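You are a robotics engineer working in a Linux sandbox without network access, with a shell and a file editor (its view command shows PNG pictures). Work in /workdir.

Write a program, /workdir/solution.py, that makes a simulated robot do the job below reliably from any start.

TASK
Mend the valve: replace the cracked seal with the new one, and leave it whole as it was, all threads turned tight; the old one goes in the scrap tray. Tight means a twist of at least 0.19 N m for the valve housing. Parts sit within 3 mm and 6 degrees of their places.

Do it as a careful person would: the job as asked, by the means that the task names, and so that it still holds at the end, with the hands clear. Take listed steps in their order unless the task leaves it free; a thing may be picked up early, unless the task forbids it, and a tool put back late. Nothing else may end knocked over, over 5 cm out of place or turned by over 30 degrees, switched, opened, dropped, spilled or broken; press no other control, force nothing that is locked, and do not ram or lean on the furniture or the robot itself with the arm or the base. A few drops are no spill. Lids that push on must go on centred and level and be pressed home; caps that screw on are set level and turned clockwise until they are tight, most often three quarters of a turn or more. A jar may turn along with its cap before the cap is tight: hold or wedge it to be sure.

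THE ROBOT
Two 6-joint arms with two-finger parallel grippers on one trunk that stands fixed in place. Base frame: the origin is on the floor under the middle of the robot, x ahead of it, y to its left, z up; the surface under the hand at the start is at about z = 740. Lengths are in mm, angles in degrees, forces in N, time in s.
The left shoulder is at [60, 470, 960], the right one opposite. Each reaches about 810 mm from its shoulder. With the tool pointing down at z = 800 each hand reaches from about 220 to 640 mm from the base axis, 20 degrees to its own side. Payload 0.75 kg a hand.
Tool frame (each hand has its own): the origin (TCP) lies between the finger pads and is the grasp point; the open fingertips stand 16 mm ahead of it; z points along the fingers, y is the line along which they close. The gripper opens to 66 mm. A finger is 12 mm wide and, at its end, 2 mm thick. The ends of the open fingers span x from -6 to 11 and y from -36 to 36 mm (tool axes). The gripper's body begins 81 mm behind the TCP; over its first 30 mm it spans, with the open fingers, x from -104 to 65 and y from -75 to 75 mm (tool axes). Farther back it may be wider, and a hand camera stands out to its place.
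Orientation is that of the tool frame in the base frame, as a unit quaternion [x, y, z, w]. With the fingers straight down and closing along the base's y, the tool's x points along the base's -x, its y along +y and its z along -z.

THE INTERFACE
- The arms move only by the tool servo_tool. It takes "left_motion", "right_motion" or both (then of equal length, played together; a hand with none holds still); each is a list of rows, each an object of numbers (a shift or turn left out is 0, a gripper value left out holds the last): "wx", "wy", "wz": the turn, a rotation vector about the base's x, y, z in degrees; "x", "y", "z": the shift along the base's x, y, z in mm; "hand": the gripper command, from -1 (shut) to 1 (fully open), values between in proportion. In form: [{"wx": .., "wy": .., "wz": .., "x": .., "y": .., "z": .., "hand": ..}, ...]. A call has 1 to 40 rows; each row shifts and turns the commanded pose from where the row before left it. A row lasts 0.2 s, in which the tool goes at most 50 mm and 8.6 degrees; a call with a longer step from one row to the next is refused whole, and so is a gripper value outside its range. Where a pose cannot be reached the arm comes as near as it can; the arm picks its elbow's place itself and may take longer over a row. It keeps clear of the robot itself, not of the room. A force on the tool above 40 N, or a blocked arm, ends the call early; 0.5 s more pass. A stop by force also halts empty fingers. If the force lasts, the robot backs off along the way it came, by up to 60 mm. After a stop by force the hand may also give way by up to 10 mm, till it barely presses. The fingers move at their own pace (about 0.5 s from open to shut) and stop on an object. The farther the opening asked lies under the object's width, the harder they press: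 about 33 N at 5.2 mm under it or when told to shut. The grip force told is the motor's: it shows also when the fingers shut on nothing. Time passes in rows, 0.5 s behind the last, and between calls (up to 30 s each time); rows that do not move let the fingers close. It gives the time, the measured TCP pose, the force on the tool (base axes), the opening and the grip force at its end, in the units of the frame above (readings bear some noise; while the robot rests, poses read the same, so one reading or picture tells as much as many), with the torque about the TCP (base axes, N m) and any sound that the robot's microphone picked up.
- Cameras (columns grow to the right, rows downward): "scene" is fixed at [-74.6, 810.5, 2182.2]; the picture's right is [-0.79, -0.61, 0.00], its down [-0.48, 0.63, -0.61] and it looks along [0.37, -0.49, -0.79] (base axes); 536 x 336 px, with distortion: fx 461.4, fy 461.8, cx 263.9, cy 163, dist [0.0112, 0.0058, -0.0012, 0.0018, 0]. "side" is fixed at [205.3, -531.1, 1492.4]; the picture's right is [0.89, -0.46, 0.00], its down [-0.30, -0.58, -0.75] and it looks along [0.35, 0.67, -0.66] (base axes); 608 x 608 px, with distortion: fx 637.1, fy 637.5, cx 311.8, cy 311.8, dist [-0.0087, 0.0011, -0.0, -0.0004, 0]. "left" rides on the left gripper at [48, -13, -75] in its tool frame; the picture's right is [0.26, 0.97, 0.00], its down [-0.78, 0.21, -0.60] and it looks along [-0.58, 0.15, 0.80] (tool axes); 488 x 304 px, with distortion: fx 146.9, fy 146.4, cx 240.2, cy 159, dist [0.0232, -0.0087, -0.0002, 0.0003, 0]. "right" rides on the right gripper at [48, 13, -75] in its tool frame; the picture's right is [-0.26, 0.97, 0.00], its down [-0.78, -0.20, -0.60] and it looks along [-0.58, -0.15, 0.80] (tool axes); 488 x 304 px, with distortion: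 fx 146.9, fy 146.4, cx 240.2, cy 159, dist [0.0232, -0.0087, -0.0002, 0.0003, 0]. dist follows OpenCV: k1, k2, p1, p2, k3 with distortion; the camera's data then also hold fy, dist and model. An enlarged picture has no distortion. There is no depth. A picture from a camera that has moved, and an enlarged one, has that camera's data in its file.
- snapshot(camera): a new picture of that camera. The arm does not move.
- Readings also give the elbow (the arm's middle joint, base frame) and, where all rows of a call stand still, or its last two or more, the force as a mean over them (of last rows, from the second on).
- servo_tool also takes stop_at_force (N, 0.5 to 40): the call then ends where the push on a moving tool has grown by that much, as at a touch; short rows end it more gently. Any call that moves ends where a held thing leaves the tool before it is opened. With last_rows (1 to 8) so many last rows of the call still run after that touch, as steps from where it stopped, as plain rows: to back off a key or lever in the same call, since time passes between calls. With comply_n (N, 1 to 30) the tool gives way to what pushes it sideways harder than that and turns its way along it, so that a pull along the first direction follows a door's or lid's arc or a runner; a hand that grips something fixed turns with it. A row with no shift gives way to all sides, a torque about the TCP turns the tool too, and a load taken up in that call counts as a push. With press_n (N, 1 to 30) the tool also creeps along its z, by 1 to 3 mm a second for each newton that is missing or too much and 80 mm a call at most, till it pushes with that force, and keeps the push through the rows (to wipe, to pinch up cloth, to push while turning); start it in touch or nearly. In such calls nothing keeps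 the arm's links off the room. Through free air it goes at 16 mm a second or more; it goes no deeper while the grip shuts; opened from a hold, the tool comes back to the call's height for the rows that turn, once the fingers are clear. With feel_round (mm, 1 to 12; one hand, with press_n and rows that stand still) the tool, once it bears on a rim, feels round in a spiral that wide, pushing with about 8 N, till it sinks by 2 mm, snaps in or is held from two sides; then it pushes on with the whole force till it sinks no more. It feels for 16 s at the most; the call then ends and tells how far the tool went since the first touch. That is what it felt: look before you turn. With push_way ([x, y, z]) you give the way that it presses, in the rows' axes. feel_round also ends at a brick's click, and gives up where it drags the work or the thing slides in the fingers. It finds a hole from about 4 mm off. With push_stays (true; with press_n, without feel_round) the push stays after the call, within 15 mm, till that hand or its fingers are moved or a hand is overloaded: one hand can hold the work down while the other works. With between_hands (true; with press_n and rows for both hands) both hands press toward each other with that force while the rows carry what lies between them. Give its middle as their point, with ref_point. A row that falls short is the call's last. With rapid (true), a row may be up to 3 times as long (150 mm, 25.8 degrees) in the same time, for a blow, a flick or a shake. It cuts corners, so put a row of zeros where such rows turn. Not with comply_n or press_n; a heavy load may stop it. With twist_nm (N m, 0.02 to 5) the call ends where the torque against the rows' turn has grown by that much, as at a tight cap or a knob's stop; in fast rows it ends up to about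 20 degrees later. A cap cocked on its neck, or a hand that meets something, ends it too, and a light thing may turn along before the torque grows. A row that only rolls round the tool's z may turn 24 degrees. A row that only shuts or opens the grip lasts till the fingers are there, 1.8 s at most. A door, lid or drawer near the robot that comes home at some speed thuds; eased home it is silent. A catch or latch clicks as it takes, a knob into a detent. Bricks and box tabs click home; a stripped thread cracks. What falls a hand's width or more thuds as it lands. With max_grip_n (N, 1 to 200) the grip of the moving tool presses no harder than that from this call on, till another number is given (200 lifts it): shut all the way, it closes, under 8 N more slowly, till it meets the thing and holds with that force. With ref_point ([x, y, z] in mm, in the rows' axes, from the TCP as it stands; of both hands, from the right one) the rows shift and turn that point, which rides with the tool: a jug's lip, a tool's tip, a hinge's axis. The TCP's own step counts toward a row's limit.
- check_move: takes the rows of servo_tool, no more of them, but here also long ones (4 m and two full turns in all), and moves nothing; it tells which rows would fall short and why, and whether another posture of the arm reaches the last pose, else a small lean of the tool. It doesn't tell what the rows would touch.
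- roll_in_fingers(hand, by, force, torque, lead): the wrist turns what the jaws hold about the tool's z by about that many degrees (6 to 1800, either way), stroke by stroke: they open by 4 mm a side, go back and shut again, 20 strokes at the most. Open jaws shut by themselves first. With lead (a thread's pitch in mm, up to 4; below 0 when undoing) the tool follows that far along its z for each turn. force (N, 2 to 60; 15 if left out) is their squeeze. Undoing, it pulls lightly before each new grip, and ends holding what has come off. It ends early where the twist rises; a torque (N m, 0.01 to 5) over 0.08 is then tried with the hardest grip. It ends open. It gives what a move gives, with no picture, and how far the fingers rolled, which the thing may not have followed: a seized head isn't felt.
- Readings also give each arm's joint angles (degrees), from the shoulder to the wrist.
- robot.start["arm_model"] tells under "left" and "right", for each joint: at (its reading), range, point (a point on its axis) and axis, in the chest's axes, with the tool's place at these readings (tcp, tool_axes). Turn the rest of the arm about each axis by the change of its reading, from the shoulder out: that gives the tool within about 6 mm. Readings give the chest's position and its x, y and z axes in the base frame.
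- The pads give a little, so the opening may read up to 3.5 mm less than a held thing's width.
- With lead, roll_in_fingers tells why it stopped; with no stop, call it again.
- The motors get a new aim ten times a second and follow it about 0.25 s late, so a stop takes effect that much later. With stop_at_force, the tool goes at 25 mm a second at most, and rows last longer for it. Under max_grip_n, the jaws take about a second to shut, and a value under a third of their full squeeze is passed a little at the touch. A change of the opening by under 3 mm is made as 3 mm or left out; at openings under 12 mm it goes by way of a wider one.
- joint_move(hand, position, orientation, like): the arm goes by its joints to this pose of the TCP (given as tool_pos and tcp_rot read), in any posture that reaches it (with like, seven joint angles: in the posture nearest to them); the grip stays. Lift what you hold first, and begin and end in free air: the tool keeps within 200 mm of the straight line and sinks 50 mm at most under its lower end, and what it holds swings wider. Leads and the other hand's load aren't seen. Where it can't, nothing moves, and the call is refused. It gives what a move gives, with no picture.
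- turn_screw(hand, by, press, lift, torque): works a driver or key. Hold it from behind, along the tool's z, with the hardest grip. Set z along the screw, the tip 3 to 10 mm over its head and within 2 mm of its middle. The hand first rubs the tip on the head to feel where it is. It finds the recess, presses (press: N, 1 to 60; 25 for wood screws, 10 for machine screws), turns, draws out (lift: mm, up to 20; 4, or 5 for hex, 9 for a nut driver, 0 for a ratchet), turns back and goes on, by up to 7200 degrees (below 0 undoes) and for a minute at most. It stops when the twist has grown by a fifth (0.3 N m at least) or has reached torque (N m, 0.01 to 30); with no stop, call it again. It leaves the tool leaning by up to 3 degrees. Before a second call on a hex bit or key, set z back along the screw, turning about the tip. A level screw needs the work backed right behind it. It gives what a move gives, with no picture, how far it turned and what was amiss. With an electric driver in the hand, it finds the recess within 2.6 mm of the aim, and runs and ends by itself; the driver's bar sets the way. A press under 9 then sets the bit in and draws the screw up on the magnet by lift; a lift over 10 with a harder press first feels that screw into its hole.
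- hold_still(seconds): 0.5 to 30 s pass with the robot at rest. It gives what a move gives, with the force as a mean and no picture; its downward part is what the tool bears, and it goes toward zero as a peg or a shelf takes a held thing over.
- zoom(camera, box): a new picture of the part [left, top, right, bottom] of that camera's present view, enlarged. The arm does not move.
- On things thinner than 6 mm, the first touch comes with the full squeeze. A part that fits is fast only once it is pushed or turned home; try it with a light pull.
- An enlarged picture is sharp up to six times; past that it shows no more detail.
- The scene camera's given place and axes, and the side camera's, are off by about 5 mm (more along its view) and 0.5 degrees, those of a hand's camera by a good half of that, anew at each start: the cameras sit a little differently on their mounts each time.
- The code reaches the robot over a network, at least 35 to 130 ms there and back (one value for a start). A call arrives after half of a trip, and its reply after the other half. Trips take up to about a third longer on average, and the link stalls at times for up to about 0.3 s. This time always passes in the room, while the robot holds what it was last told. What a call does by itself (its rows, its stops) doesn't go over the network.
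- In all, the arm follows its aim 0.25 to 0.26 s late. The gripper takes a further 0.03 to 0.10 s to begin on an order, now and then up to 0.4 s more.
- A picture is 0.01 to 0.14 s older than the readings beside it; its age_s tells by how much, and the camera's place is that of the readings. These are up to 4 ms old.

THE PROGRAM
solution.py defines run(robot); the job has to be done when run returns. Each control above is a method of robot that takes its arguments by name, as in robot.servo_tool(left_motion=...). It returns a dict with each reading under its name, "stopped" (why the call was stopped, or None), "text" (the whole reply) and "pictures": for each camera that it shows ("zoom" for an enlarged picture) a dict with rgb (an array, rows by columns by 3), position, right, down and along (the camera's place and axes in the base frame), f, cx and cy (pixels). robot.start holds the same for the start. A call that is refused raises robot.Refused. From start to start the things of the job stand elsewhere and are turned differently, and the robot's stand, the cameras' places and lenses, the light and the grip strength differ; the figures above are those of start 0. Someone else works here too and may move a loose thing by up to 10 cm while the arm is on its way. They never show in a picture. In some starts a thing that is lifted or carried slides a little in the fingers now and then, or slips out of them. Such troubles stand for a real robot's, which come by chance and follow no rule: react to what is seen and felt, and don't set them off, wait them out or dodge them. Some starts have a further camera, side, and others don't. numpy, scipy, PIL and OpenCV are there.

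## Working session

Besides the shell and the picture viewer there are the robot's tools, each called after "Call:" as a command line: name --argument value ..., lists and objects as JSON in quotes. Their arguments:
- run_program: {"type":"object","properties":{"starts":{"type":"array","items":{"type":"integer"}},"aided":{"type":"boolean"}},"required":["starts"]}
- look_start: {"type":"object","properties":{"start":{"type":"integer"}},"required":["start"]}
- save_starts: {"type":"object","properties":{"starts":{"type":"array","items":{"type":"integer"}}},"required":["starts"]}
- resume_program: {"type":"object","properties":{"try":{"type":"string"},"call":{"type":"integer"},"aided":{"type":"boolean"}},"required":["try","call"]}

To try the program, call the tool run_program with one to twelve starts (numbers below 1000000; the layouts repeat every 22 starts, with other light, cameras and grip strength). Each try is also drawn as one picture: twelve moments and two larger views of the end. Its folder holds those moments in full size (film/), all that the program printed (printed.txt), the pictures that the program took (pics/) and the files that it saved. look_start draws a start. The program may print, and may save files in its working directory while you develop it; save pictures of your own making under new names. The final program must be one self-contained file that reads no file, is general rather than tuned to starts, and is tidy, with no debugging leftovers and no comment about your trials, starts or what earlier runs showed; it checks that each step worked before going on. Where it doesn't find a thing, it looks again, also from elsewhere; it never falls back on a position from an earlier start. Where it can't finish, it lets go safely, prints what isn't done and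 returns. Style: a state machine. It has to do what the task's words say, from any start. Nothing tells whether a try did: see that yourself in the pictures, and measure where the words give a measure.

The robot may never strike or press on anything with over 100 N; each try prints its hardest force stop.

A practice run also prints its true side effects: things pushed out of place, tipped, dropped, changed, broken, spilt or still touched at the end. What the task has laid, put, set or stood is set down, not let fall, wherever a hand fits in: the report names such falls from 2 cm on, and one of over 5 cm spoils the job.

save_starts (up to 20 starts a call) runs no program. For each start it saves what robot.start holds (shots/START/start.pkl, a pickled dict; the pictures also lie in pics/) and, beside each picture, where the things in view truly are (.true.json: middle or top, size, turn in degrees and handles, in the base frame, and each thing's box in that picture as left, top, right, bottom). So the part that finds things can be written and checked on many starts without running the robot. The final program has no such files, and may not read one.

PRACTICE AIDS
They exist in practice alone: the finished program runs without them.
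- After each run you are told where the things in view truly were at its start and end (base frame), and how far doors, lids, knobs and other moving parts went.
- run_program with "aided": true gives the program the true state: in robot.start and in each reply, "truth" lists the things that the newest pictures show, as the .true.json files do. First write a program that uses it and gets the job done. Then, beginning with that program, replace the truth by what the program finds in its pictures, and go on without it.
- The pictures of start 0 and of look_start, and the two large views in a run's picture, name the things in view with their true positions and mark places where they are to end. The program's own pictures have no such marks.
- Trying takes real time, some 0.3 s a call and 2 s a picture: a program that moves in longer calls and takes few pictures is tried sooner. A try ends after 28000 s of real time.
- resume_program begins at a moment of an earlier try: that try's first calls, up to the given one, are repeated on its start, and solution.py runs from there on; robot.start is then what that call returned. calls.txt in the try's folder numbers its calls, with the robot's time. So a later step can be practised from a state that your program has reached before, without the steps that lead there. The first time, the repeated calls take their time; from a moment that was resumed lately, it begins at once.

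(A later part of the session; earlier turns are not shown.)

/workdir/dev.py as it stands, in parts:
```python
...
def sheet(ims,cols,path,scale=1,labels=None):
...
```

Call:
run_program --starts '[0,1,2,4,5,6,7,8,9,10,11,16]' --aided true

```text
start 0: the program ran to its end; ended at 479 s after 228 calls; force stops 0; side effects: fv piston is still touched; picture: runs/072_start0/film.png
truly, at the start (base frame, mm): valve piston middle [570.0, 260.0, 822.0], turned -90.0 degrees; new seal middle [489.0, 21.0, 762.0], turned -112.0 degrees; backing collar middle [570.0, 260.0, 799.0], turned -90.0 degrees; valve housing middle [570.0, 260.0, 804.0], turned -90.0 degrees; housing lid middle [570.0, 260.0, 845.0], turned -90.0 degrees; overflow funnel middle [570.0, 260.0, 884.0], turned -90.0 degrees; scrap top [570.0, -230.0, 744.0], turned -90.0 degrees; seal stand middle [489.0, 21.0, 753.0], turned -112.0 degrees; scrap tray middle [570.0, -230.0, 752.0], turned -90.0 degrees
truly, at the end (base frame, mm): valve piston middle [525.0, -330.0, 978.0], turned -171.0 degrees; new seal middle [489.0, 21.0, 762.0], turned -112.0 degrees; backing collar middle [513.0, 537.0, 748.0], turned -85.0 degrees; valve float middle [334.0, 556.0, 752.0], turned -79.0 degrees; valve housing middle [570.0, 260.0, 804.0], turned -90.0 degrees; housing lid middle [395.0, 476.0, 749.0], turned -89.0 degrees; overflow funnel middle [424.0, 559.0, 759.0], turned -55.0 degrees; cracked seal middle [327.0, -3.0, 742.0], turned -162.0 degrees; scrap top [570.0, -230.0, 744.0], turned -90.0 degrees; seal stand middle [489.0, 21.0, 753.0], turned -112.0 degrees; scrap tray middle [570.0, -230.0, 752.0], turned -90.0 degrees; leaflet middle [824.0, 149.0, 873.0], turned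 -87.0 degrees
TROUBLE park call 132 the float is not where it was ['set_down', 'confirm']
TROUBLE start_seal call 206 the stand is not where it was ['approach', 'confirm']
TROUBLE start_seal call 217 the stand is not where it was ['approach', 'confirm']
TROUBLE start_seal call 228 the stand is not where it was ['approach', 'confirm']
== start_seal call 226 t 474.8
END Trouble('the stand is not where it was')

start 1: the program ran to its end; ended at 437 s after 213 calls; force stops 0; side effects: fv piston is still touched; picture: runs/072_start1/film.png
truly, at the start (base frame, mm): valve piston middle [520.0, 310.0, 822.0], turned -90.0 degrees; new seal middle [532.0, 38.0, 762.0], turned -80.0 degrees; valve housing middle [520.0, 310.0, 804.0], turned -90.0 degrees; housing lid middle [520.0, 310.0, 845.0], turned -90.0 degrees; overflow funnel middle [520.0, 310.0, 884.0], turned -90.0 degrees; cracked seal middle [520.0, 310.0, 789.0], turned -90.0 degrees; scrap top [520.0, -180.0, 744.0], turned -90.0 degrees; seal stand middle [532.0, 38.0, 753.0], turned -80.0 degrees; scrap tray middle [520.0, -180.0, 752.0], turned -90.0 degrees
truly, at the end (base frame, mm): valve piston middle [355.0, 135.0, 971.0], turned -127.0 degrees; new seal middle [532.0, 38.0, 762.0], turned -80.0 degrees; valve float middle [392.0, 490.0, 752.0], turned -91.0 degrees; valve housing middle [520.0, 310.0, 804.0], turned -90.0 degrees; housing lid middle [350.0, 611.0, 749.0], turned -69.0 degrees; overflow funnel middle [432.0, 572.0, 759.0], turned -56.0 degrees; cracked seal middle [356.0, 136.0, 962.0], turned -142.0 degrees; scrap top [520.0, -180.0, 744.0], turned -90.0 degrees; seal stand middle [532.0, 38.0, 753.0], turned -80.0 degrees; scrap tray middle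 [520.0, -180.0, 752.0], turned -90.0 degrees; leaflet middle [760.0, 78.0, 873.0], turned -92.0 degrees
TROUBLE strip call 105 the lid sticks on the tube []
TROUBLE strip call 130 the float sticks on the tube []
TROUBLE strip call 202 the cracked seal sticks on the tube []
TROUBLE recover call 213 the cracked seal has slipped out of the left hand ['logged_shove', 'shove', 'send']
== recover call 202 t 425.4
END Trouble('the cracked seal has slipped out of the left hand')

start 2: the program ran to its end; ended at 1083 s after 595 calls; force stops 0; side effects: none; picture: runs/072_start2/film.png
truly, at the start (base frame, mm): valve piston middle [470.0, 210.0, 822.0], turned -90.0 degrees; new seal middle [435.0, -18.0, 762.0], turned -57.0 degrees; valve housing middle [470.0, 210.0, 804.0], turned -90.0 degrees; housing lid middle [470.0, 210.0, 845.0], turned -90.0 degrees; overflow funnel middle [470.0, 210.0, 884.0], turned -90.0 degrees; scrap top [470.0, -280.0, 744.0], turned -90.0 degrees; seal stand middle [435.0, -18.0, 753.0], turned -57.0 degrees; scrap tray middle [470.0, -280.0, 752.0], turned -90.0 degrees; leaflet middle [675.0, 166.0, 873.0], turned -77.0 degrees
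truly, at the end (base frame, mm): valve piston middle [470.0, 210.0, 822.0], turned -84.0 degrees; new seal middle [469.0, 210.0, 789.0], turned -48.0 degrees; backing collar middle [470.0, 210.0, 799.0], turned -107.0 degrees; valve float middle [469.0, 210.0, 819.0], turned -114.0 degrees; valve housing middle [470.0, 210.0, 804.0], turned -90.0 degrees; housing lid middle [470.0, 210.0, 845.0], turned -108.0 degrees; overflow funnel middle [470.0, 209.0, 885.0], turned -101.0 degrees; cracked seal middle [473.0, -280.0, 746.0], turned 164.0 degrees; scrap top [470.0, -280.0, 744.0], turned -90.0 degrees; scrap tray middle [470.0, -280.0, 752.0], turned -90.0 degrees; seal stand middle [434.0, -18.0, 753.0], turned -57.0 degrees
TROUBLE strip call 161 the collar sticks on the tube []
TROUBLE thread_collar call 294 the collar has slipped out of the left hand ['bring_over', 'go', 'straight']
== leave call 593 t 1077.1
END ok

start 4: the program ran to its end; ended at 960 s after 521 calls; force stops 0; side effects: none; picture: runs/072_start4/film.png
truly, at the start (base frame, mm): valve piston middle [520.0, 310.0, 822.0], turned -90.0 degrees; new seal middle [493.0, 149.0, 762.0], turned -58.0 degrees; valve housing middle [520.0, 310.0, 804.0], turned -90.0 degrees; housing lid middle [520.0, 310.0, 845.0], turned -90.0 degrees; overflow funnel middle [520.0, 310.0, 884.0], turned -90.0 degrees; cracked seal middle [520.0, 310.0, 789.0], turned -90.0 degrees; scrap top [520.0, -180.0, 744.0], turned -90.0 degrees; seal stand middle [493.0, 149.0, 753.0], turned -58.0 degrees; scrap tray middle [520.0, -180.0, 752.0], turned -90.0 degrees
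truly, at the end (base frame, mm): valve piston middle [520.0, 310.0, 822.0], turned -93.0 degrees; new seal middle [519.0, 310.0, 789.0], turned -40.0 degrees; valve housing middle [520.0, 310.0, 804.0], turned -90.0 degrees; housing lid middle [520.0, 310.0, 845.0], turned -115.0 degrees; overflow funnel middle [520.0, 310.0, 884.0], turned -93.0 degrees; cracked seal middle [525.0, -180.0, 746.0], turned 146.0 degrees; scrap top [521.0, -179.0, 744.0], turned -90.0 degrees; scrap tray middle [521.0, -179.0, 752.0], turned -90.0 degrees; seal stand middle [492.0, 149.0, 753.0], turned -58.0 degrees
== leave call 519 t 954.1
END ok

start 5: the program ran to its end; ended at 194 s after 100 calls; force stops 0; side effects: fv lid is still touched; picture: runs/072_start5/film.png
truly, at the start (base frame, mm): valve piston middle [570.0, 310.0, 822.0], turned -90.0 degrees; new seal middle [438.0, 92.0, 762.0], turned -63.0 degrees; backing collar middle [570.0, 310.0, 799.0], turned -90.0 degrees; valve housing middle [570.0, 310.0, 804.0], turned -90.0 degrees; housing lid middle [570.0, 310.0, 845.0], turned -90.0 degrees; overflow funnel middle [570.0, 310.0, 884.0], turned -90.0 degrees; cracked seal middle [570.0, 310.0, 789.0], turned -90.0 degrees; scrap top [570.0, -180.0, 744.0], turned -90.0 degrees; seal stand middle [438.0, 92.0, 753.0], turned -63.0 degrees; scrap tray middle [570.0, -180.0, 752.0], turned -90.0 degrees
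truly, at the end (base frame, mm): valve piston middle [567.0, 312.0, 838.0], turned -91.0 degrees; new seal middle [438.0, 92.0, 762.0], turned -63.0 degrees; backing collar middle [570.0, 310.0, 815.0], turned -92.0 degrees; valve float middle [568.0, 311.0, 835.0], turned -90.0 degrees; valve housing middle [570.0, 310.0, 804.0], turned -90.0 degrees; housing lid middle [564.0, 314.0, 855.0], turned -93.0 degrees; overflow funnel middle [419.0, 577.0, 759.0], turned -54.0 degrees; cracked seal middle [571.0, 309.0, 805.0], turned -92.0 degrees; scrap top [570.0, -180.0, 744.0], turned -90.0 degrees; leaflet middle [820.0, 238.0, 873.0], turned -78.0 degrees; seal stand middle [438.0, 92.0, 753.0], turned -63.0 degrees; scrap tray middle [570.0, -180.0, 752.0], turned -90.0 degrees
TROUBLE lift_stack call 64 the fingers missed the piston ['grasp', 'logged_close', 'close_on']
TROUBLE lift_stack call 75 the fingers missed the piston ['grasp', 'logged_close', 'close_on']
TROUBLE lift_stack call 89 the fingers missed the piston ['grasp', 'logged_close', 'close_on']
TROUBLE lift_stack call 100 the fingers missed the piston ['grasp', 'logged_close', 'close_on']
== lift_stack call 95 t 183.8
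END Trouble('the fingers missed the piston')

start 6: the program ran to its end; ended at 247 s after 115 calls; force stops 0; side effects: fv piston is still touched; picture: runs/072_start6/film.png
truly, at the start (base frame, mm): valve piston middle [470.0, 310.0, 822.0], turned -90.0 degrees; new seal middle [427.0, 78.0, 762.0], turned -80.0 degrees; backing collar middle [470.0, 310.0, 799.0], turned -90.0 degrees; valve housing middle [470.0, 310.0, 804.0], turned -90.0 degrees; housing lid middle [470.0, 310.0, 845.0], turned -90.0 degrees; overflow funnel middle [470.0, 310.0, 884.0], turned -90.0 degrees; cracked seal middle [470.0, 310.0, 789.0], turned -90.0 degrees; scrap top [470.0, -180.0, 744.0], turned -90.0 degrees; seal stand middle [427.0, 78.0, 753.0], turned -80.0 degrees; scrap tray middle [470.0, -180.0, 752.0], turned -90.0 degrees
truly, at the end (base frame, mm): valve piston middle [355.0, 129.0, 960.0], turned -122.0 degrees; new seal middle [427.0, 78.0, 762.0], turned -80.0 degrees; backing collar middle [355.0, 129.0, 936.0], turned -121.0 degrees; valve float middle [355.0, 129.0, 956.0], turned -121.0 degrees; valve housing middle [470.0, 310.0, 804.0], turned -90.0 degrees; housing lid middle [355.0, 130.0, 977.0], turned -120.0 degrees; overflow funnel middle [431.0, 561.0, 759.0], turned -58.0 degrees; cracked seal middle [355.0, 129.0, 926.0], turned -122.0 degrees; scrap top [470.0, -180.0, 744.0], turned -90.0 degrees; seal stand middle [427.0, 78.0, 753.0], turned -80.0 degrees; scrap tray middle [470.0, -180.0, 752.0], turned -90.0 degrees; leaflet middle [705.0, 100.0, 873.0], turned -89.0 degrees
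TROUBLE hand_over call 76 the fingers missed the piston ['logged_close', 'close_on']
TROUBLE hand_over call 89 the piston's foot does not show []
TROUBLE hand_over call 102 the piston's foot does not show []
TROUBLE hand_over call 115 the piston's foot does not show []
== hand_over call 109 t 234.7
END Trouble("the piston's foot does not show")

start 7: the program ran to its end; ended at 484 s after 227 calls; force stops 0; side effects: fv piston is still touched; picture: runs/072_start7/film.png
truly, at the start (base frame, mm): valve piston middle [570.0, 260.0, 822.0], turned -90.0 degrees; new seal middle [466.0, -18.0, 762.0], turned -128.0 degrees; valve housing middle [570.0, 260.0, 804.0], turned -90.0 degrees; housing lid middle [570.0, 260.0, 845.0], turned -90.0 degrees; overflow funnel middle [570.0, 260.0, 884.0], turned -90.0 degrees; scrap top [570.0, -230.0, 744.0], turned -90.0 degrees; seal stand middle [466.0, -18.0, 753.0], turned -128.0 degrees; scrap tray middle [570.0, -230.0, 752.0], turned -90.0 degrees; leaflet middle [741.0, -8.0, 873.0], turned -91.0 degrees
truly, at the end (base frame, mm): valve piston middle [396.0, 69.0, 975.0], turned -134.0 degrees; new seal middle [466.0, -18.0, 762.0], turned -128.0 degrees; valve float middle [334.0, 550.0, 752.0], turned -78.0 degrees; valve housing middle [570.0, 260.0, 804.0], turned -90.0 degrees; housing lid middle [423.0, 640.0, 749.0], turned -73.0 degrees; overflow funnel middle [424.0, 551.0, 759.0], turned -58.0 degrees; cracked seal middle [402.0, 88.0, 1012.0], turned -140.0 degrees; scrap top [570.0, -230.0, 744.0], turned -90.0 degrees; seal stand middle [466.0, -18.0, 753.0], turned -128.0 degrees; leaflet middle [741.0, -8.0, 873.0], turned -91.0 degrees; scrap tray middle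 [570.0, -230.0, 752.0], turned -90.0 degrees
TROUBLE park call 136 the float is not where it was ['set_down', 'confirm']
TROUBLE strip call 153 the collar sticks on the tube []
TROUBLE strip call 193 the cracked seal sticks on the tube []
TROUBLE pass_old_seal call 227 the cracked seal has slipped out of the left hand ['step_aside', 'straight', 'move']
== pass_old_seal call 225 t 477.9
END Trouble('the cracked seal has slipped out of the left hand')

start 8: the program ran to its end; ended at 887 s after 454 calls; force stops 0; side effects: fv lid is still touched; picture: runs/072_start8/film.png
truly, at the start (base frame, mm): valve piston middle [570.0, 310.0, 822.0], turned -90.0 degrees; new seal middle [420.0, 139.0, 762.0], turned -113.0 degrees; valve housing middle [570.0, 310.0, 804.0], turned -90.0 degrees; housing lid middle [570.0, 310.0, 845.0], turned -90.0 degrees; overflow funnel middle [570.0, 310.0, 884.0], turned -90.0 degrees; cracked seal middle [570.0, 310.0, 789.0], turned -90.0 degrees; scrap top [570.0, -180.0, 744.0], turned -90.0 degrees; seal stand middle [420.0, 139.0, 753.0], turned -113.0 degrees; scrap tray middle [570.0, -180.0, 752.0], turned -90.0 degrees
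truly, at the end (base frame, mm): valve piston middle [571.0, 310.0, 822.0], turned -99.0 degrees; new seal middle [571.0, 310.0, 789.0], turned -89.0 degrees; backing collar middle [571.0, 309.0, 799.0], turned -124.0 degrees; valve float middle [571.0, 310.0, 819.0], turned -113.0 degrees; valve housing middle [570.0, 310.0, 804.0], turned -90.0 degrees; housing lid middle [599.0, 301.0, 899.0], turned -117.0 degrees; overflow funnel middle [424.0, 588.0, 759.0], turned -54.0 degrees; cracked seal middle [331.0, -3.0, 742.0], turned -176.0 degrees; scrap top [570.0, -180.0, 744.0], turned -90.0 degrees; leaflet middle [781.0, 262.0, 873.0], turned -77.0 degrees; seal stand middle [420.0, 139.0, 753.0], turned -113.0 degrees; scrap tray middle [570.0, -180.0, 752.0], turned -90.0 degrees
TROUBLE strip call 158 the cracked seal has slipped out of the left hand ['logged_shove', 'shove', 'send']
TROUBLE fit_lid call 442 the lid is not in the hand as it should be ['bring_over', 'measure']
TROUBLE fit_lid call 448 the lid is not in the hand as it should be ['bring_over', 'measure']
TROUBLE fit_lid call 454 the lid is not in the hand as it should be ['bring_over', 'measure']
== fit_lid call 451 t 884.6
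END Trouble('the lid is not in the hand as it should be')

start 9: the program ran to its end; ended at 194 s after 106 calls; force stops 0; side effects: fv lid is still touched; picture: runs/072_start9/film.png
truly, at the start (base frame, mm): valve piston middle [520.0, 360.0, 822.0], turned -90.0 degrees; new seal middle [435.0, 167.0, 762.0], turned -58.0 degrees; valve housing middle [520.0, 360.0, 804.0], turned -90.0 degrees; housing lid middle [520.0, 360.0, 845.0], turned -90.0 degrees; overflow funnel middle [520.0, 360.0, 884.0], turned -90.0 degrees; cracked seal middle [520.0, 360.0, 789.0], turned -90.0 degrees; scrap top [520.0, -130.0, 744.0], turned -90.0 degrees; seal stand middle [435.0, 167.0, 753.0], turned -58.0 degrees; scrap tray middle [520.0, -130.0, 752.0], turned -90.0 degrees
truly, at the end (base frame, mm): valve piston middle [520.0, 361.0, 822.0], turned -89.0 degrees; new seal middle [435.0, 167.0, 762.0], turned -58.0 degrees; valve housing middle [520.0, 360.0, 804.0], turned -90.0 degrees; housing lid middle [520.0, 362.0, 845.0], turned -90.0 degrees; overflow funnel middle [413.0, 608.0, 759.0], turned -53.0 degrees; cracked seal middle [520.0, 361.0, 789.0], turned -89.0 degrees; scrap top [520.0, -130.0, 744.0], turned -90.0 degrees; seal stand middle [435.0, 167.0, 753.0], turned -58.0 degrees; leaflet middle [760.0, 267.0, 873.0], turned -98.0 degrees; scrap tray middle [520.0, -130.0, 752.0], turned -90.0 degrees
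TROUBLE pull_funnel call 35 the fingers missed the funnel ['grasp', 'logged_close', 'close_on']
TROUBLE lift_stack call 76 the fingers missed the piston ['grasp', 'logged_close', 'close_on']
TROUBLE lift_stack call 89 the fingers missed the piston ['grasp', 'logged_close', 'close_on']
TROUBLE lift_stack call 106 the fingers missed the piston ['grasp', 'logged_close', 'close_on']
== lift_stack call 95 t 175.9
END Trouble('the fingers missed the piston')

start 10: the program ran to its end; ended at 1029 s after 546 calls; force stops 0; side effects: none; picture: runs/072_start10/film.png
truly, at the start (base frame, mm): valve piston middle [470.0, 310.0, 822.0], turned -90.0 degrees; new seal middle [451.0, -19.0, 762.0], turned -58.0 degrees; valve housing middle [470.0, 310.0, 804.0], turned -90.0 degrees; housing lid middle [470.0, 310.0, 845.0], turned -90.0 degrees; overflow funnel middle [470.0, 310.0, 884.0], turned -90.0 degrees; scrap top [470.0, -180.0, 744.0], turned -90.0 degrees; scrap tray middle [470.0, -180.0, 752.0], turned -90.0 degrees
truly, at the end (base frame, mm): valve piston middle [469.0, 310.0, 822.0], turned -98.0 degrees; new seal middle [469.0, 310.0, 789.0], turned -48.0 degrees; valve housing middle [470.0, 310.0, 804.0], turned -90.0 degrees; housing lid middle [470.0, 310.0, 845.0], turned -113.0 degrees; overflow funnel middle [469.0, 310.0, 884.0], turned -93.0 degrees; cracked seal middle [470.0, -180.0, 746.0], turned 142.0 degrees; scrap top [470.0, -180.0, 744.0], turned -90.0 degrees; scrap tray middle [470.0, -180.0, 752.0], turned -90.0 degrees; seal stand middle [451.0, -18.0, 753.0], turned -58.0 degrees
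TROUBLE strip call 95 the lid sticks on the tube []
TROUBLE strip call 120 the float sticks on the tube []
TROUBLE strip call 148 the collar sticks on the tube []
== leave call 544 t 1022.9
END ok

start 11: the program ran to its end; ended at 1025 s after 571 calls; force stops 0; side effects: none; picture: runs/072_start11/film.png
truly, at the start (base frame, mm): valve piston middle [520.0, 310.0, 822.0], turned -90.0 degrees; new seal middle [523.0, 87.0, 762.0], turned -66.0 degrees; backing collar middle [520.0, 310.0, 799.0], turned -90.0 degrees; valve housing middle [520.0, 310.0, 804.0], turned -90.0 degrees; housing lid middle [520.0, 310.0, 845.0], turned -90.0 degrees; overflow funnel middle [520.0, 310.0, 884.0], turned -90.0 degrees; cracked seal middle [520.0, 310.0, 789.0], turned -90.0 degrees; scrap top [520.0, -180.0, 744.0], turned -90.0 degrees; seal stand middle [523.0, 87.0, 753.0], turned -66.0 degrees; scrap tray middle [520.0, -180.0, 752.0], turned -90.0 degrees
truly, at the end (base frame, mm): valve piston middle [521.0, 310.0, 822.0], turned -93.0 degrees; new seal middle [521.0, 310.0, 789.0], turned -39.0 degrees; backing collar middle [520.0, 309.0, 799.0], turned -113.0 degrees; valve float middle [521.0, 310.0, 819.0], turned -116.0 degrees; valve housing middle [520.0, 310.0, 804.0], turned -90.0 degrees; housing lid middle [520.0, 310.0, 845.0], turned -92.0 degrees; overflow funnel middle [521.0, 310.0, 884.0], turned -88.0 degrees; cracked seal middle [524.0, -182.0, 746.0], turned 144.0 degrees; scrap top [520.0, -180.0, 744.0], turned -90.0 degrees; scrap tray middle [520.0, -180.0, 752.0], turned -90.0 degrees
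TROUBLE fit_lid call 421 the lid is not where it was ['fetch', 'pick', 'approach']
== leave call 569 t 1019.0
END ok

start 16: the program ran to its end; ended at 148 s after 80 calls; force stops 0; side effects: none; picture: runs/072_start16/film.png
truly, at the start (base frame, mm): valve piston middle [520.0, 210.0, 822.0], turned -90.0 degrees; new seal middle [498.0, -105.0, 762.0], turned -60.0 degrees; valve housing middle [520.0, 210.0, 804.0], turned -90.0 degrees; housing lid middle [520.0, 210.0, 845.0], turned -90.0 degrees; overflow funnel middle [520.0, 210.0, 884.0], turned -90.0 degrees; cracked seal middle [520.0, 210.0, 789.0], turned -90.0 degrees; scrap top [520.0, -280.0, 744.0], turned -90.0 degrees; seal stand middle [498.0, -105.0, 753.0], turned -60.0 degrees
truly, at the end (base frame, mm): valve piston middle [502.0, 223.0, 867.0], turned -103.0 degrees; new seal middle [498.0, -105.0, 762.0], turned -60.0 degrees; backing collar middle [515.0, 213.0, 851.0], turned -104.0 degrees; valve float middle [503.0, 223.0, 867.0], turned -73.0 degrees; valve housing middle [520.0, 210.0, 804.0], turned -90.0 degrees; housing lid middle [489.0, 233.0, 880.0], turned -75.0 degrees; overflow funnel middle [445.0, 509.0, 759.0], turned -65.0 degrees; cracked seal middle [521.0, 208.0, 845.0], turned -102.0 degrees; scrap top [520.0, -280.0, 744.0], turned -90.0 degrees; leaflet middle [744.0, 4.0, 873.0], turned -98.0 degrees; scrap tray middle [520.0, -280.0, 752.0], turned -90.0 degrees; seal stand middle [498.0, -105.0, 753.0], turned -60.0 degrees
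TROUBLE lift_stack call 56 the fingers missed the piston ['grasp', 'logged_close', 'close_on']
TROUBLE lift_stack call 64 the valve is not where it was ['approach', 'confirm']
TROUBLE lift_stack call 72 the valve is not where it was ['approach', 'confirm']
TROUBLE lift_stack call 80 the valve is not where it was ['approach', 'confirm']
== lift_stack call 78 t 146.7
END Trouble('the valve is not where it was')
```

```bash
cd /workdir && for s in 5 9 16 6; do echo "--$s"; grep -h 'close\|TROUBLE\|!' runs/072_start$s/full.txt | cut -c1-130 | head -8; done; grep -h ' close' runs/072_start*/full.txt | awk '{n=$2; if(n=="cracked"||n=="new")n=n"seal"; for(i=1;i<=NF;i++) if($i=="w") print n,$(i+1)}' | sort -k1,1 -k2,2n | awk '{a[$1]=a[$1]" "$2} END{for(k in a)print k,a[k]}'
```

```text
--5
   close funnel at [ 0.1  1.1 23. ] -> [ 0.9  1.  22.8] w 33.6 F [-1.8  0.7 -1.5] [ 7.9 -2.7  0. ]
   ! call 48 servo_tool ['heard: pop']  
   ! call 51 servo_tool ['heard: pop']  
   close piston at [ 0.7 -0.4 86.4] -> [ 0.7 -0.9 86.8] w 56.0 F [-8.7  3.3 -2.4] [-4.9  1.5 -0.3]
TROUBLE lift_stack call 64 the fingers missed the piston ['grasp', 'logged_close', 'close_on']
   close piston at [ 0.7 -0.5 88.3] -> [ 1.2 -0.5 88.7] w 56.0 F [-12.3   3.8  -2.7] [-6.9  1.8 -0.2]
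TROUBLE lift_stack call 75 the fingers missed the piston ['grasp', 'logged_close', 'close_on']
   close piston at [ 1.5 -1.6 92.8] -> [ 2.3 -1.8 92.9] w 55.6 F [-8.7  2.9 -0.2] [ 2.  -0.7  2.5]
--9
   close funnel at [-2.3  0.7 20.8] -> [-2.2  0.1 21.3] w 31.4 F [ 2.1 -0.4  0.3] [-5.9  1.2 -1. ]
TROUBLE pull_funnel call 35 the fingers missed the funnel ['grasp', 'logged_close', 'close_on']
   close funnel at [ 0.4 -0.1 22.4] -> [ 0.6  0.2 22.2] w 31.7 F [ 9.8 -2.1  0.7] [ 8.4 -2.4  2. ]
   ! call 60 servo_tool ['heard: pop']  
   close piston at [-0.4 -0.2 87.8] -> [-1.  -2.9 88. ] w 55.7 F [-8.9  1.6 -1.8] [ 0.9 -0.9 -0.2]
TROUBLE lift_stack call 76 the fingers missed the piston ['grasp', 'logged_close', 'close_on']
   close piston at [ 0.4 -0.3 88. ] -> [-0.3 -3.1 87.9] w 55.7 F [ 1.4 -1.3 -0.4] [ 6.4 -3.6  1.5]
TROUBLE lift_stack call 89 the fingers missed the piston ['grasp', 'logged_close', 'close_on']
--16
   close funnel at [ 0.9 -0.5 24.4] -> [ 1.2  0.1 24.2] w 34.2 F [ 1.4 -2.1  0.4] [-8.3  3.5  0.5]
   ! call 40 servo_tool ['heard: pop']  
   ! call 43 servo_tool ['heard: pop']  
   close piston at [-0.8  0.4 88.6] -> [ 0.7  1.1 89.4] w 39.1 F [-2.9  1.   0.7] [ 8.7 -4.1  2. ]
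TROUBLE lift_stack call 56 the fingers missed the piston ['grasp', 'logged_close', 'close_on']
TROUBLE lift_stack call 64 the valve is not where it was ['approach', 'confirm']
TROUBLE lift_stack call 72 the valve is not where it was ['approach', 'confirm']
TROUBLE lift_stack call 80 the valve is not where it was ['approach', 'confirm']
--6
   close funnel at [ 0.  -0.1 21.7] -> [-0.2  0.  21.8] w 33.3 F [-0.1  0.6 -2. ] [-1.1 -0.6  0.5]
   ! call 40 servo_tool ['heard: pop']  
   close piston at [-0.  -0.3 86.8] -> [ 0.4 -0.3 87.3] w 22.5 F [ 0.7 -0.3 -0.2] [-6.8  3.5  0.9]
   ! call 61 servo_tool ['heard: pop']  
   close piston at [1.4 4.9 9. ] -> [2.2 4.4 8.8] w 36.3 F [ 1.2  2.  -0.7] [-1.4 -2.3  0.3]
TROUBLE hand_over call 76 the fingers missed the piston ['logged_close', 'close_on']
TROUBLE hand_over call 89 the piston's foot does not show []
TROUBLE hand_over call 102 the piston's foot does not show []
funnel  31.4 31.7 32.9 33.2 33.3 33.4 33.4 33.5 33.5 33.6 33.8 33.9 34.0 34.2 34.3 34.8 35.1
crackedseal  44.3 45.6 45.6 46.0 47.5 48.4 48.6 48.6 48.6 48.6 48.7 48.7 48.8
lid  55.4 55.9 57.0 57.2 57.2 57.2 57.3 57.3 57.3 57.3 57.3 57.4 57.5
piston  22.2 22.2 22.4 22.4 22.4 22.4 22.5 22.5 22.6 22.6 22.6 22.7 22.7 22.7 29.7 30.2 30.4 30.4 30.5 30.5 30.8 31.0 36.3 39.1 55.4 55.6 55.6 55.7 55.7 56.0 56.0
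newseal  48.0 48.1 48.4 48.6 48.9
float  45.4 45.4 45.9 45.9 46.4 46.4 46.4 46.4 46.7 46.8 46.8 46.8 46.8
collar  32.1 32.1 32.1 32.1 32.6 32.7 32.7 32.7 32.7 32.7 32.8 32.8 32.8 32.9
```

```bash
cd /workdir && cat > cmp.py <<'E'
# cmp.py run:idx,idx ... -> pics/a.png
from dev import *
ims=[];lab=[]
for a in sys.argv[1:]:
    r,ix=a.split(':'); d=sorted(glob.glob('runs/'+r))[-1]; L=pickle.load(open(d+'/log.pkl','rb'))
    for i in eval('['+ix+']'):
        e=L[i]; im=e['rgb'].copy()
        if e.get('marks') is not None:
            for u,g in zip(e['marks'],e['good']): cv2.circle(im,tuple(int(v) for v in np.clip(u,-999,999)*16),14,(255,0,255) if g else (255,255,0),-1,cv2.LINE_AA,4)
        ims.append(im);lab.append('%s #%d %s c%s'%(d.split('start')[-1],i%len(L),e['tag'],e.get('n')))
sheet(ims,3,'pics/a.png',1,lab)
E
for s in 5 9 16; do echo "--$s"; sed -n '/== pull_funnel/,/TROUBLE lift/p' runs/072_start$s/full.txt | cut -c1-120|grep '#'; done;  sed -n '/== hand_over/,/TROUBLE/p' runs/072_start6/full.txt | cut -c1-120 | head -14; sed -n '/^3[0-9] /,/^52 /p' runs/072_start5/hist.txt | cut -c1-70 | tail -22; python3 cmp.py '072_start5:12,13' '072_start9:13' '072_start16:12,13' '072_start6:15'
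```

```text
--5
   #9 l valve 0.91 n279 [ 0.1 -0.3  0.3 -0.1 -0.1] err [ 0.  -5.3  0.3] tilt 0.1/0
   #10 l funnel 0.80 n181 [ 0.2  0.2  1.3 -2.5 -0.9] err [-1.  -4.4  1.1] tilt 2.0/2
   #11 l funnel 0.62 n109 [ 11.9   3.6   0.6   3.6 -16.7] err [ 3.1  0.2 -3.9] tilt 17.0/21
   #12 l funnel 0.98 n217 [ 2.6 -7.6  0.1 -0.6 -0.1] err [ 3.2 -3.9  0.1] tilt 0.6/0
   #13 l valve 0.56 n159 [ 0.1  0.6 -0.3 -0.7  0.3] err [ 0.4 -3.7 -0.3] tilt 0.7/0
--9
   #8 l valve 0.97 n341 [-0.5  0.  -0.1 -0.  -0.1] err [-0.9  2.6 -0.1] tilt 0.1/0
   #9 l valve 0.95 n334 [-0.1  0.1  0.1  0.4  0.1] err [-0.3  2.3  0.1] tilt 0.4/0
   #10 l funnel 0.76 n186 [ 0.8  1.7  1.2 -2.5 -0.3] err [-0.7  3.4  1.2] tilt 2.4/2
   #11 l funnel 0.86 n208 [ 0.3 -0.2 -0.2 -0.  -0. ] err [-2.9  1.3  0.4] tilt 0.1/1
   #12 l funnel 0.99 n223 [ 0.2 -0.2 -0.2  0.1 -0. ] err [-2.6  1.8 -0.2] tilt 0.1/0
   #13 l valve 0.96 n308 [-0.3  0.3 -0.1  0.  -0. ] err [-0.7  2.8 -0.1] tilt 0.1/0
--16
   #8 l valve 0.93 n306 [-0.6 -0.6  0.  -0.1 -0. ] err [2.3 1.6 0. ] tilt 0.1/0
   #9 l funnel 0.77 n171 [-0.3  0.3  3.8 -1.2 -0.3] err [2.2 2.2 1.2] tilt 1.0/1
   #10 l funnel 0.80 n159 [  9.5  -6.1   4.1  -9.7 -17.7] err [-4.9  0.8 -0.4] tilt 20.1/20
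   #11 l funnel 0.93 n200 [ 1.2  0.2 -1.  -0.2 -0.2] err [-4.   0.6 -1. ] tilt 0.3/0
   #12 l valve 0.45 n134 [ 0.2 -0.2 -0.2 -0.5  0.4] err [ 3.6  2.5 -0.2] tilt 0.7/0
== hand_over call 64 t 128.7
   #13 l piston 0.48 n125 [-0.2  4.9  1.3  3.1 -0.1] err [6.3 1.5 0.6] tilt 2.8/1
   #14 r piston 0.80 n119 [ 19.2 -20.6   1.4  -2.7  -1.7] err [ 24.1 -17.1   2.1] tilt 1.8/1
   surprise 26 True
   #15 r piston 0.79 n155 [-0.5 -0.6 -0.9 -1.   0.5] err [ 6.4  1.3 -0.2] tilt 1.9/1
   close piston at [1.4 4.9 9. ] -> [2.2 4.4 8.8] w 36.3 F [ 1.2  2.  -0.7] [-1.4 -2.3  0.3]
TROUBLE hand_over call 76 the fingers missed the piston ['logged_close', 'close_on']
== hand_over call 83 t 177.3
   #16 l piston 0.62 n159 [-3.9 -0.7  1.2 -0.5  2. ] err [4.6 0.6 1.3] tilt 2.1/2
   #17 r piston 0.76 n107 [ 3.7  6.2  1.8  0.8 -1.3] err [7.4 5.7 2.5] tilt 0.9/2
   surprise 73 False
TROUBLE hand_over call 89 the piston's foot does not show []
== hand_over call 96 t 205.9
   #18 l piston 0.63 n154 [-0.1  0.3 -0.   0.   0. ] err [4.4 0.4 0.6] tilt 0.1/0
30 t65.0 servo [573.6 307.2 200.7] F[-14.   5.  -4.] w66.1 | [ 336.1 -
32 t68.3 servo [572.6 307.4 168.4] F[11. -4.  2.] w66.1 | [ 336.1 -268
33 t69.9 servo [572.5 307.4 167.9] F[13. -4.  2.] w66.1 | [ 336.  -268
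34 t71.6 servo [571.4 306.1 167.4] F[ 6. -2. -1.] w66.1 | [ 336.  -268
35 t73.4 servo [572.1 306.4 169.2] F[10. -3.  0.] w66.1 | [ 336.  -268
36 t74.8 servo [572.8 306.1 169.9] F[11. -4.  2.] w66.1 | [ 336.  -268
37 t76.9 servo [572.4 307.9 164.4] F[-2.  1. -2.] w66.1 | [ 336.  -268
38 t79.5 servo [573.1 307.8 164.2] F[ 8. -3.  0.] w33.6 | [ 335.9 -268
39 t80.5 servo [571.9 305.4 166.7] F[-8.  2.  1.] w33.2 | [ 335.9 -268
40 t81.6 servo [572.  305.3 166.7] F[-5.  1.  1.] w33.2 | [ 335.9 -268
41 t82.6 servo [572.  305.4 166.6] F[-8.  1. -0.] w33.2 | [ 335.9 -268
42 t83.7 servo [572.3 305.4 167.3] F[-16.   6.   0.] w33.2 | [ 335.9 -
43 t84.7 servo [572.3 305.5 167.8] F[-15.   4.  -3.] w33.2 | [ 335.9 -
44 t85.7 servo [572.2 305.9 167.7] F[-14.   5.  -3.] w33.2 | [ 335.8 -
45 t86.8 servo [571.1 306.2 170.1] F[-18.   7.  -9.] w33.2 | [ 335.8 -
46 t87.8 servo [571.2 306.  170.2] F[ -8.   2. -13.] w33.2 | [ 335.8 -
47 t88.8 servo [571.2 306.  170.2] F[ -3.   1. -11.] w33.2 | [ 335.8 -
48 t89.8 servo [572.2 305.8 173.2] F[-4.  1. -8.] w33.2 | [ 335.8 -268
49 t92.6 servo [572.5 308.6 191. ] F[ 6. -2. -2.] w33.2 | [ 335.8 -268
51 t98.9 servo [420.7 584.7 191.3] F[ 3.  1. -1.] w32.2 | [ 335.8 -268
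52 t103.2 servo [421.4 581.3  68.8] F[-2.  0. -3.] w32.2 | [ 335.7 -26
```

View /workdir/pics/a.png

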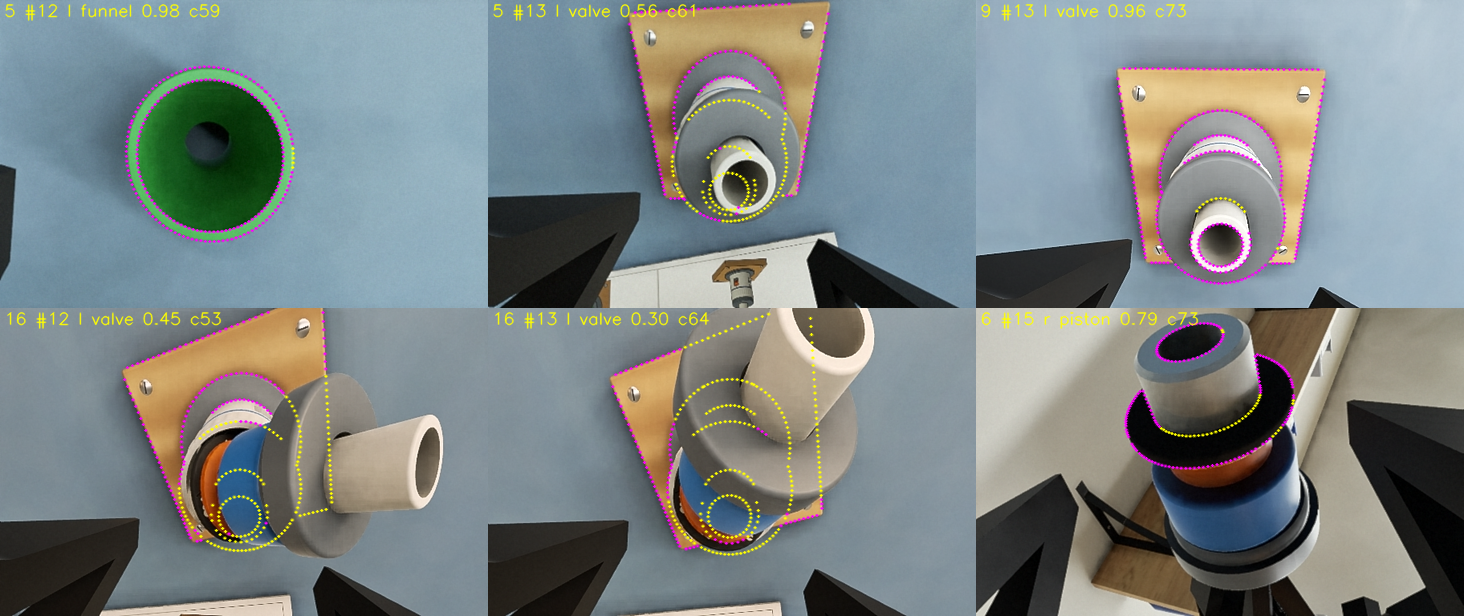

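```bash
cd /workdir && cat > hs.py <<'E'
import sys,glob,re
d=sorted(glob.glob('runs/'+sys.argv[1]))[-1]; a,b=int(sys.argv[2]),int(sys.argv[3]); st=int(sys.argv[4]) if len(sys.argv)>4 else 1
for l in open(d+'/hist.txt').read().split('\n'):
    n=int(l.split()[0])
    if a<=n<=b and (n-a)%st==0: print(re.sub(r'\.([ \]])',r'\1',re.sub(r' +',' ',l.replace('servo ','').replace('[ ','['))))
E
sed -n '/== strip/,$p' runs/072_start1/full.txt | grep -v '^  File\|^    \|==' | cut -c1-110 | head -14; python3 hs.py 072_start1 99 106; python3 hs.py 072_start1 178 213 2; echo;  python3 hs.py 072_start7 176 227 3; echo; python3 hs.py 072_start8 148 158; grep -h -A1 'close cracked' runs/072_start{0,2,4,8,10,11}/full.txt | grep shove
```

```text
   #16 l piston 0.87 n297 [ 2.4 -2.9 -1.1 -1.1 -1.3] err [-1.1 -3.7 -0.7] tilt 0.6/1
   close lid at [ 0.8 -0.3  7.7] -> [ 0.6 -0.2  7.9] w 57.3 F [ 10.3 -11.6   4.7] [ 1.2 -1.9 -0.3]
   ! call 105 servo_tool  stopped in row 14 (left hand): the force on the tool changed by as much as was asked
TROUBLE strip call 105 the lid sticks on the tube []
   shove 7 calls, short -0.7 F [-11.5  14.6  -8.4] work moved [ 0.4 -0.2 -0.2]
   #17 l lid 0.77 n250 [-0.7  0.3  0.9  0.2  0.1] err [-0.3 -1.  -0.1] tilt 0.4/0
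   #18 l lid 0.67 n188 [ 1.   0.4 -1.1  1.6 -1.1] err [ 1.  -0.6 -1.1] tilt 2.0/0
   #19 l piston 0.81 n231 [-1.   1.   0.2  0.5  0.2] err [-1.8 -3.1 -0.5] tilt 1.0/1
   close float at [ 0.7 -0.1  7. ] -> [ 0.6 -0.1  6.9] w 46.7 F [ 4.  -4.8  0.5] [ 4.2 -3.3  0.2]
   ! call 130 servo_tool  stopped in row 20 (left hand): the force on the tool changed by as much as was asked
TROUBLE strip call 130 the float sticks on the tube []
   shove 8 calls, short -1.5 F [-8.3 10.3 -4.1] work moved [ 0.3 -0.1 -0. ]
   #20 l float 0.96 n306 [ 0.1  0.5 -0.4  0.1  0.3] err [-0.6 -1.6 -0.2] tilt 0.1/1
   #21 l float 0.69 n195 [ 0.8 -0.5  0.  -0.3 -0. ] err [-0.3 -1.4  0. ] tilt 0.3/0
99 t192.1 [365 126.6 256.5] F[-4 4 -5] w65.9 | [351.6 123.1 180.6] F[-1 -1 0] w30.4
100 t193.5 [365 126.7 256.6] F[-1 1 -3] w65.9 | [351.5 123.2 180.6] F[0 -0 1] w30.4
101 t194.9 [364.7 126.7 255.7] F[6 -8 3] w65.9 | [351.4 123.2 180.6] F[-0 -1 1] w30.4
102 t196.8 [364.9 126.8 249.5] F[10 -12 5] w65.9 | [351.3 123.2 180.5] F[-1 -0 0] w30.4
103 t199.3 [364.6 127.2 249.6] F[1 -2 -0] w57.3 | [351.2 123.3 180.5] F[0 0 1] w30.4
104 t201.7 [364.6 126.1 249.5] F[4 -4 0] w57.3 | [351.8 122.9 180.5] F[0 -1 0] w30.4
105 t205.8 [363.2 126.4 294.4] F[-7 8 -5] w57.3 | [351.1 123.3 180.5] F[-1 -0 1] w30.4
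106 t206.8 [364.6 124.7 294 ] F[-13 15 -9] w57.3 | [351.2 123.2 180.5] F[-1 -0 1] w30.4
180 t396.7 [362.5 128.5 202 ] F[8 -8 2] w65.8 | [351.5 123 178.1] F[-0 0 0] w30.2
182 t399.6 [362.8 128.8 200.1] F[10 -11 4] w65.8 | [351.5 123 178.1] F[1 0 0] w30.2
184 t403.9 [361.6 129.8 194.7] F[0 -1 -0] w48.6 | [351.5 123 178.1] F[0 -0 0] w30.2
186 t407.3 [360.3 130.2 196.3] F[-6 7 -14] w48.6 | [349.7 123.7 179.6] F[-2 -1 2] w30.2
188 t409.2 [360.2 129.8 198.2] F[ 7 -6 -12] w48.6 | [349.8 123.6 181 ] F[-1 -1 2] w30.2
190 t411.2 [361 129.5 206 ] F[ 2 0 -19] w48.6 | [350.4 123.7 188.6] F[-1 -2 5] w30.2
192 t413.2 [362.5 127.9 224.2] F[-11 18 -18] w48.6 | [352.3 123.4 200.5] F[-2 -6 10] w30.2
194 t415.2 [361.6 127.9 239.5] F[-14 18 -18] w48.6 | [351.3 123.9 203.1] F[-2 -4 11] w30.2
196 t417.1 [360.4 128.2 244.4] F[10 -9 -17] w48.6 | [350.5 124.7 205.7] F[-2 -4 11] w30.2
198 t419.1 [361.2 127.7 245.2] F[17 -21 -12] w48.6 | [351.6 124.4 205.9] F[-2 -4 12] w30.2
200 t421.1 [361.6 127.7 245.5] F[22 -28 -7] w48.6 | [351.9 124.3 206.1] F[-1 -3 11] w30.2
202 t425.4 [361.6 129.8 216.4] F[5 -7 4] w48.6 | [350.9 124 178.4] F[1 2 0] w30.2
204 t427.4 [355.1 133.3 217.2] F[16 -19 -1] w48.6 | [344.7 126.6 179.1] F[-0 4 1] w30.2
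206 t429.4 [350.1 134.9 220.6] F[17 -22 -7] w48.6 | [340.2 128.8 182 ] F[-3 4 2] w30.2
208 t431.4 [346.2 136.6 228.2] F[ 6 -7 -20] w48.6 | [336.6 130.8 189.3] F[-5 3 6] w30.2
210 t433.3 [344.7 136.7 239.5] F[-3 5 -20] w48.6 | [335.6 131.8 200.1] F[-6 -0 11] w30.2
212 t435.3 [344.2 137.3 253.8] F[-4 9 -21] w48.5 | [335.6 132.3 212.2] F[-6 -1 14] w30.4

176 t418.1 [361.2 135.8 192.3] F[-2 4 -3] w66.0 | [362.4 115.2 167.8] F[0 0 -1] w30.5
179 t424.1 [361.1 135.7 192.4] F[0 -2 -9] w48.8 | [362.2 115.5 167.9] F[-1 -2 1] w30.5
182 t427.2 [361.7 135.5 197 ] F[-2 2 -17] w48.8 | [362.9 115.6 172 ] F[-1 -2 2] w30.5
185 t430.3 [364.4 134.9 214.9] F[-10 14 -18] w48.8 | [365.4 115.6 189.2] F[-1 -6 10] w30.5
188 t433.5 [364.3 134.3 236.4] F[-12 15 -22] w48.8 | [365.6 116.4 200.2] F[-2 -4 13] w30.5
191 t436.6 [363.1 134.6 240.7] F[16 -18 -13] w48.8 | [364.7 117.1 201.1] F[-2 -4 12] w30.5
194 t442.3 [361.8 135.9 208.6] F[-8 6 -11] w48.8 | [362.8 116.5 169.8] F[0 1 1] w30.5
197 t445.4 [362.7 135.5 213.7] F[-12 12 -12] w48.8 | [363.4 116 174.5] F[0 1 2] w30.5
200 t448.5 [367 133 238] F[-18 21 -20] w48.8 | [368.1 115.4 198.2] F[0 -5 13] w30.5
203 t451.6 [369.1 131 262 ] F[-17 20 -22] w48.8 | [370.2 114.8 206.6] F[-0 -4 15] w30.5
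206 t454.8 [370 130 270.4] F[-9 10 -26] w48.8 | [371.1 114.3 207.3] F[1 -4 15] w30.5
209 t457.9 [370.3 129.4 279 ] F[-16 22 -26] w48.8 | [371.3 114.5 207.9] F[1 -3 15] w30.5
212 t461.0 [368.9 129.1 287.4] F[-8 13 -26] w48.8 | [370.3 114.9 208.3] F[1 -3 15] w30.5
215 t464.1 [367.7 127.5 298.3] F[-14 22 -26] w48.8 | [370 115.2 208.7] F[1 -2 14] w30.5
218 t467.4 [365.4 128.1 303.4] F[20 -23 -4] w48.8 | [368 116.2 208.8] F[1 -1 14] w30.5
221 t470.6 [364.8 127.5 303.9] F[20 -23 -8] w48.8 | [367.9 116.2 208.5] F[0 -3 14] w30.5
224 t473.8 [364.7 127.9 302.8] F[-2 2 -8] w48.8 | [367.5 116.6 206.6] F[0 -0 13] w30.5
227 t483.5 [362.6 131.3 301 ] F[-6 6 -4] w0.0 | [394.4 29.3 191.5] F[-0 -2 0] w31.5

148 t368.9 [365.1 124 198.5] F[-2 4 0] w48.6 | [338.2 124.7 171.2] F[-0 -0 0] w30.5
149 t371.4 [366.2 122.4 199.6] F[2 -2 -0] w48.6 | [339.2 124 171.8] F[0 -1 -0] w30.5
150 t372.4 [365.2 122.9 201.9] F[-1 1 -9] w48.6 | [338.2 124.6 174 ] F[-3 -6 2] w30.5
151 t373.4 [365.3 123 202.2] F[10 -10 -5] w48.6 | [338.3 124.7 174.4] F[-2 -5 2] w30.5
152 t374.4 [365.3 123.1 202.6] F[ 8 -5 -11] w48.6 | [338.7 124.8 174.6] F[-1 -5 2] w30.5
153 t375.4 [365.5 123.1 203.4] F[ 4 -4 -15] w48.6 | [338.7 124.8 175.6] F[-1 -4 4] w30.5
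154 t376.5 [365.5 123.5 207 ] F[ 2 -0 -17] w48.6 | [338.8 125.1 178.6] F[-2 -5 5] w30.5
155 t377.5 [367.5 122.9 215.6] F[ 0 4 -21] w48.6 | [341.2 124.6 187 ] F[-2 -6 9] w30.5
156 t378.5 [368.6 122.2 225.4] F[-12 17 -18] w48.6 | [343.1 124.2 194.5] F[-1 -6 10] w30.5
157 t379.6 [369.5 121.4 237.2] F[-13 19 -18] w48.3 | [344.3 124.1 200.9] F[-2 -7 13] w30.5
158 t381.3 [368.7 115.7 251.4] F[4 -4 2] w20.2 | [340.8 125.9 183.7] F[0 1 -1] w30.2
   shove 27 calls, short -1.5 F [  9.  -11.5   6. ] work moved [-0.   1.2  7.3]
   shove 29 calls, short -13.1 F [-2.3  2.  -4.1] work moved [ 1.5  0.9 10.9]
   shove 27 calls, short -1.0 F [ 6.7 -8.2  3.6] work moved [0.  0.9 6.2]
   shove 24 calls, short -1.9 F [  9.3 -10.3   7.7] work moved [ 0.6  1.3 14.2]
   shove 28 calls, short -1.3 F [ 4.4 -4.2  0.9] work moved [1.  0.9 9.7]
   shove 27 calls, short -1.3 F [ 0.1 -2.3 -1.8] work moved [-0.5  1.   5.6]
```

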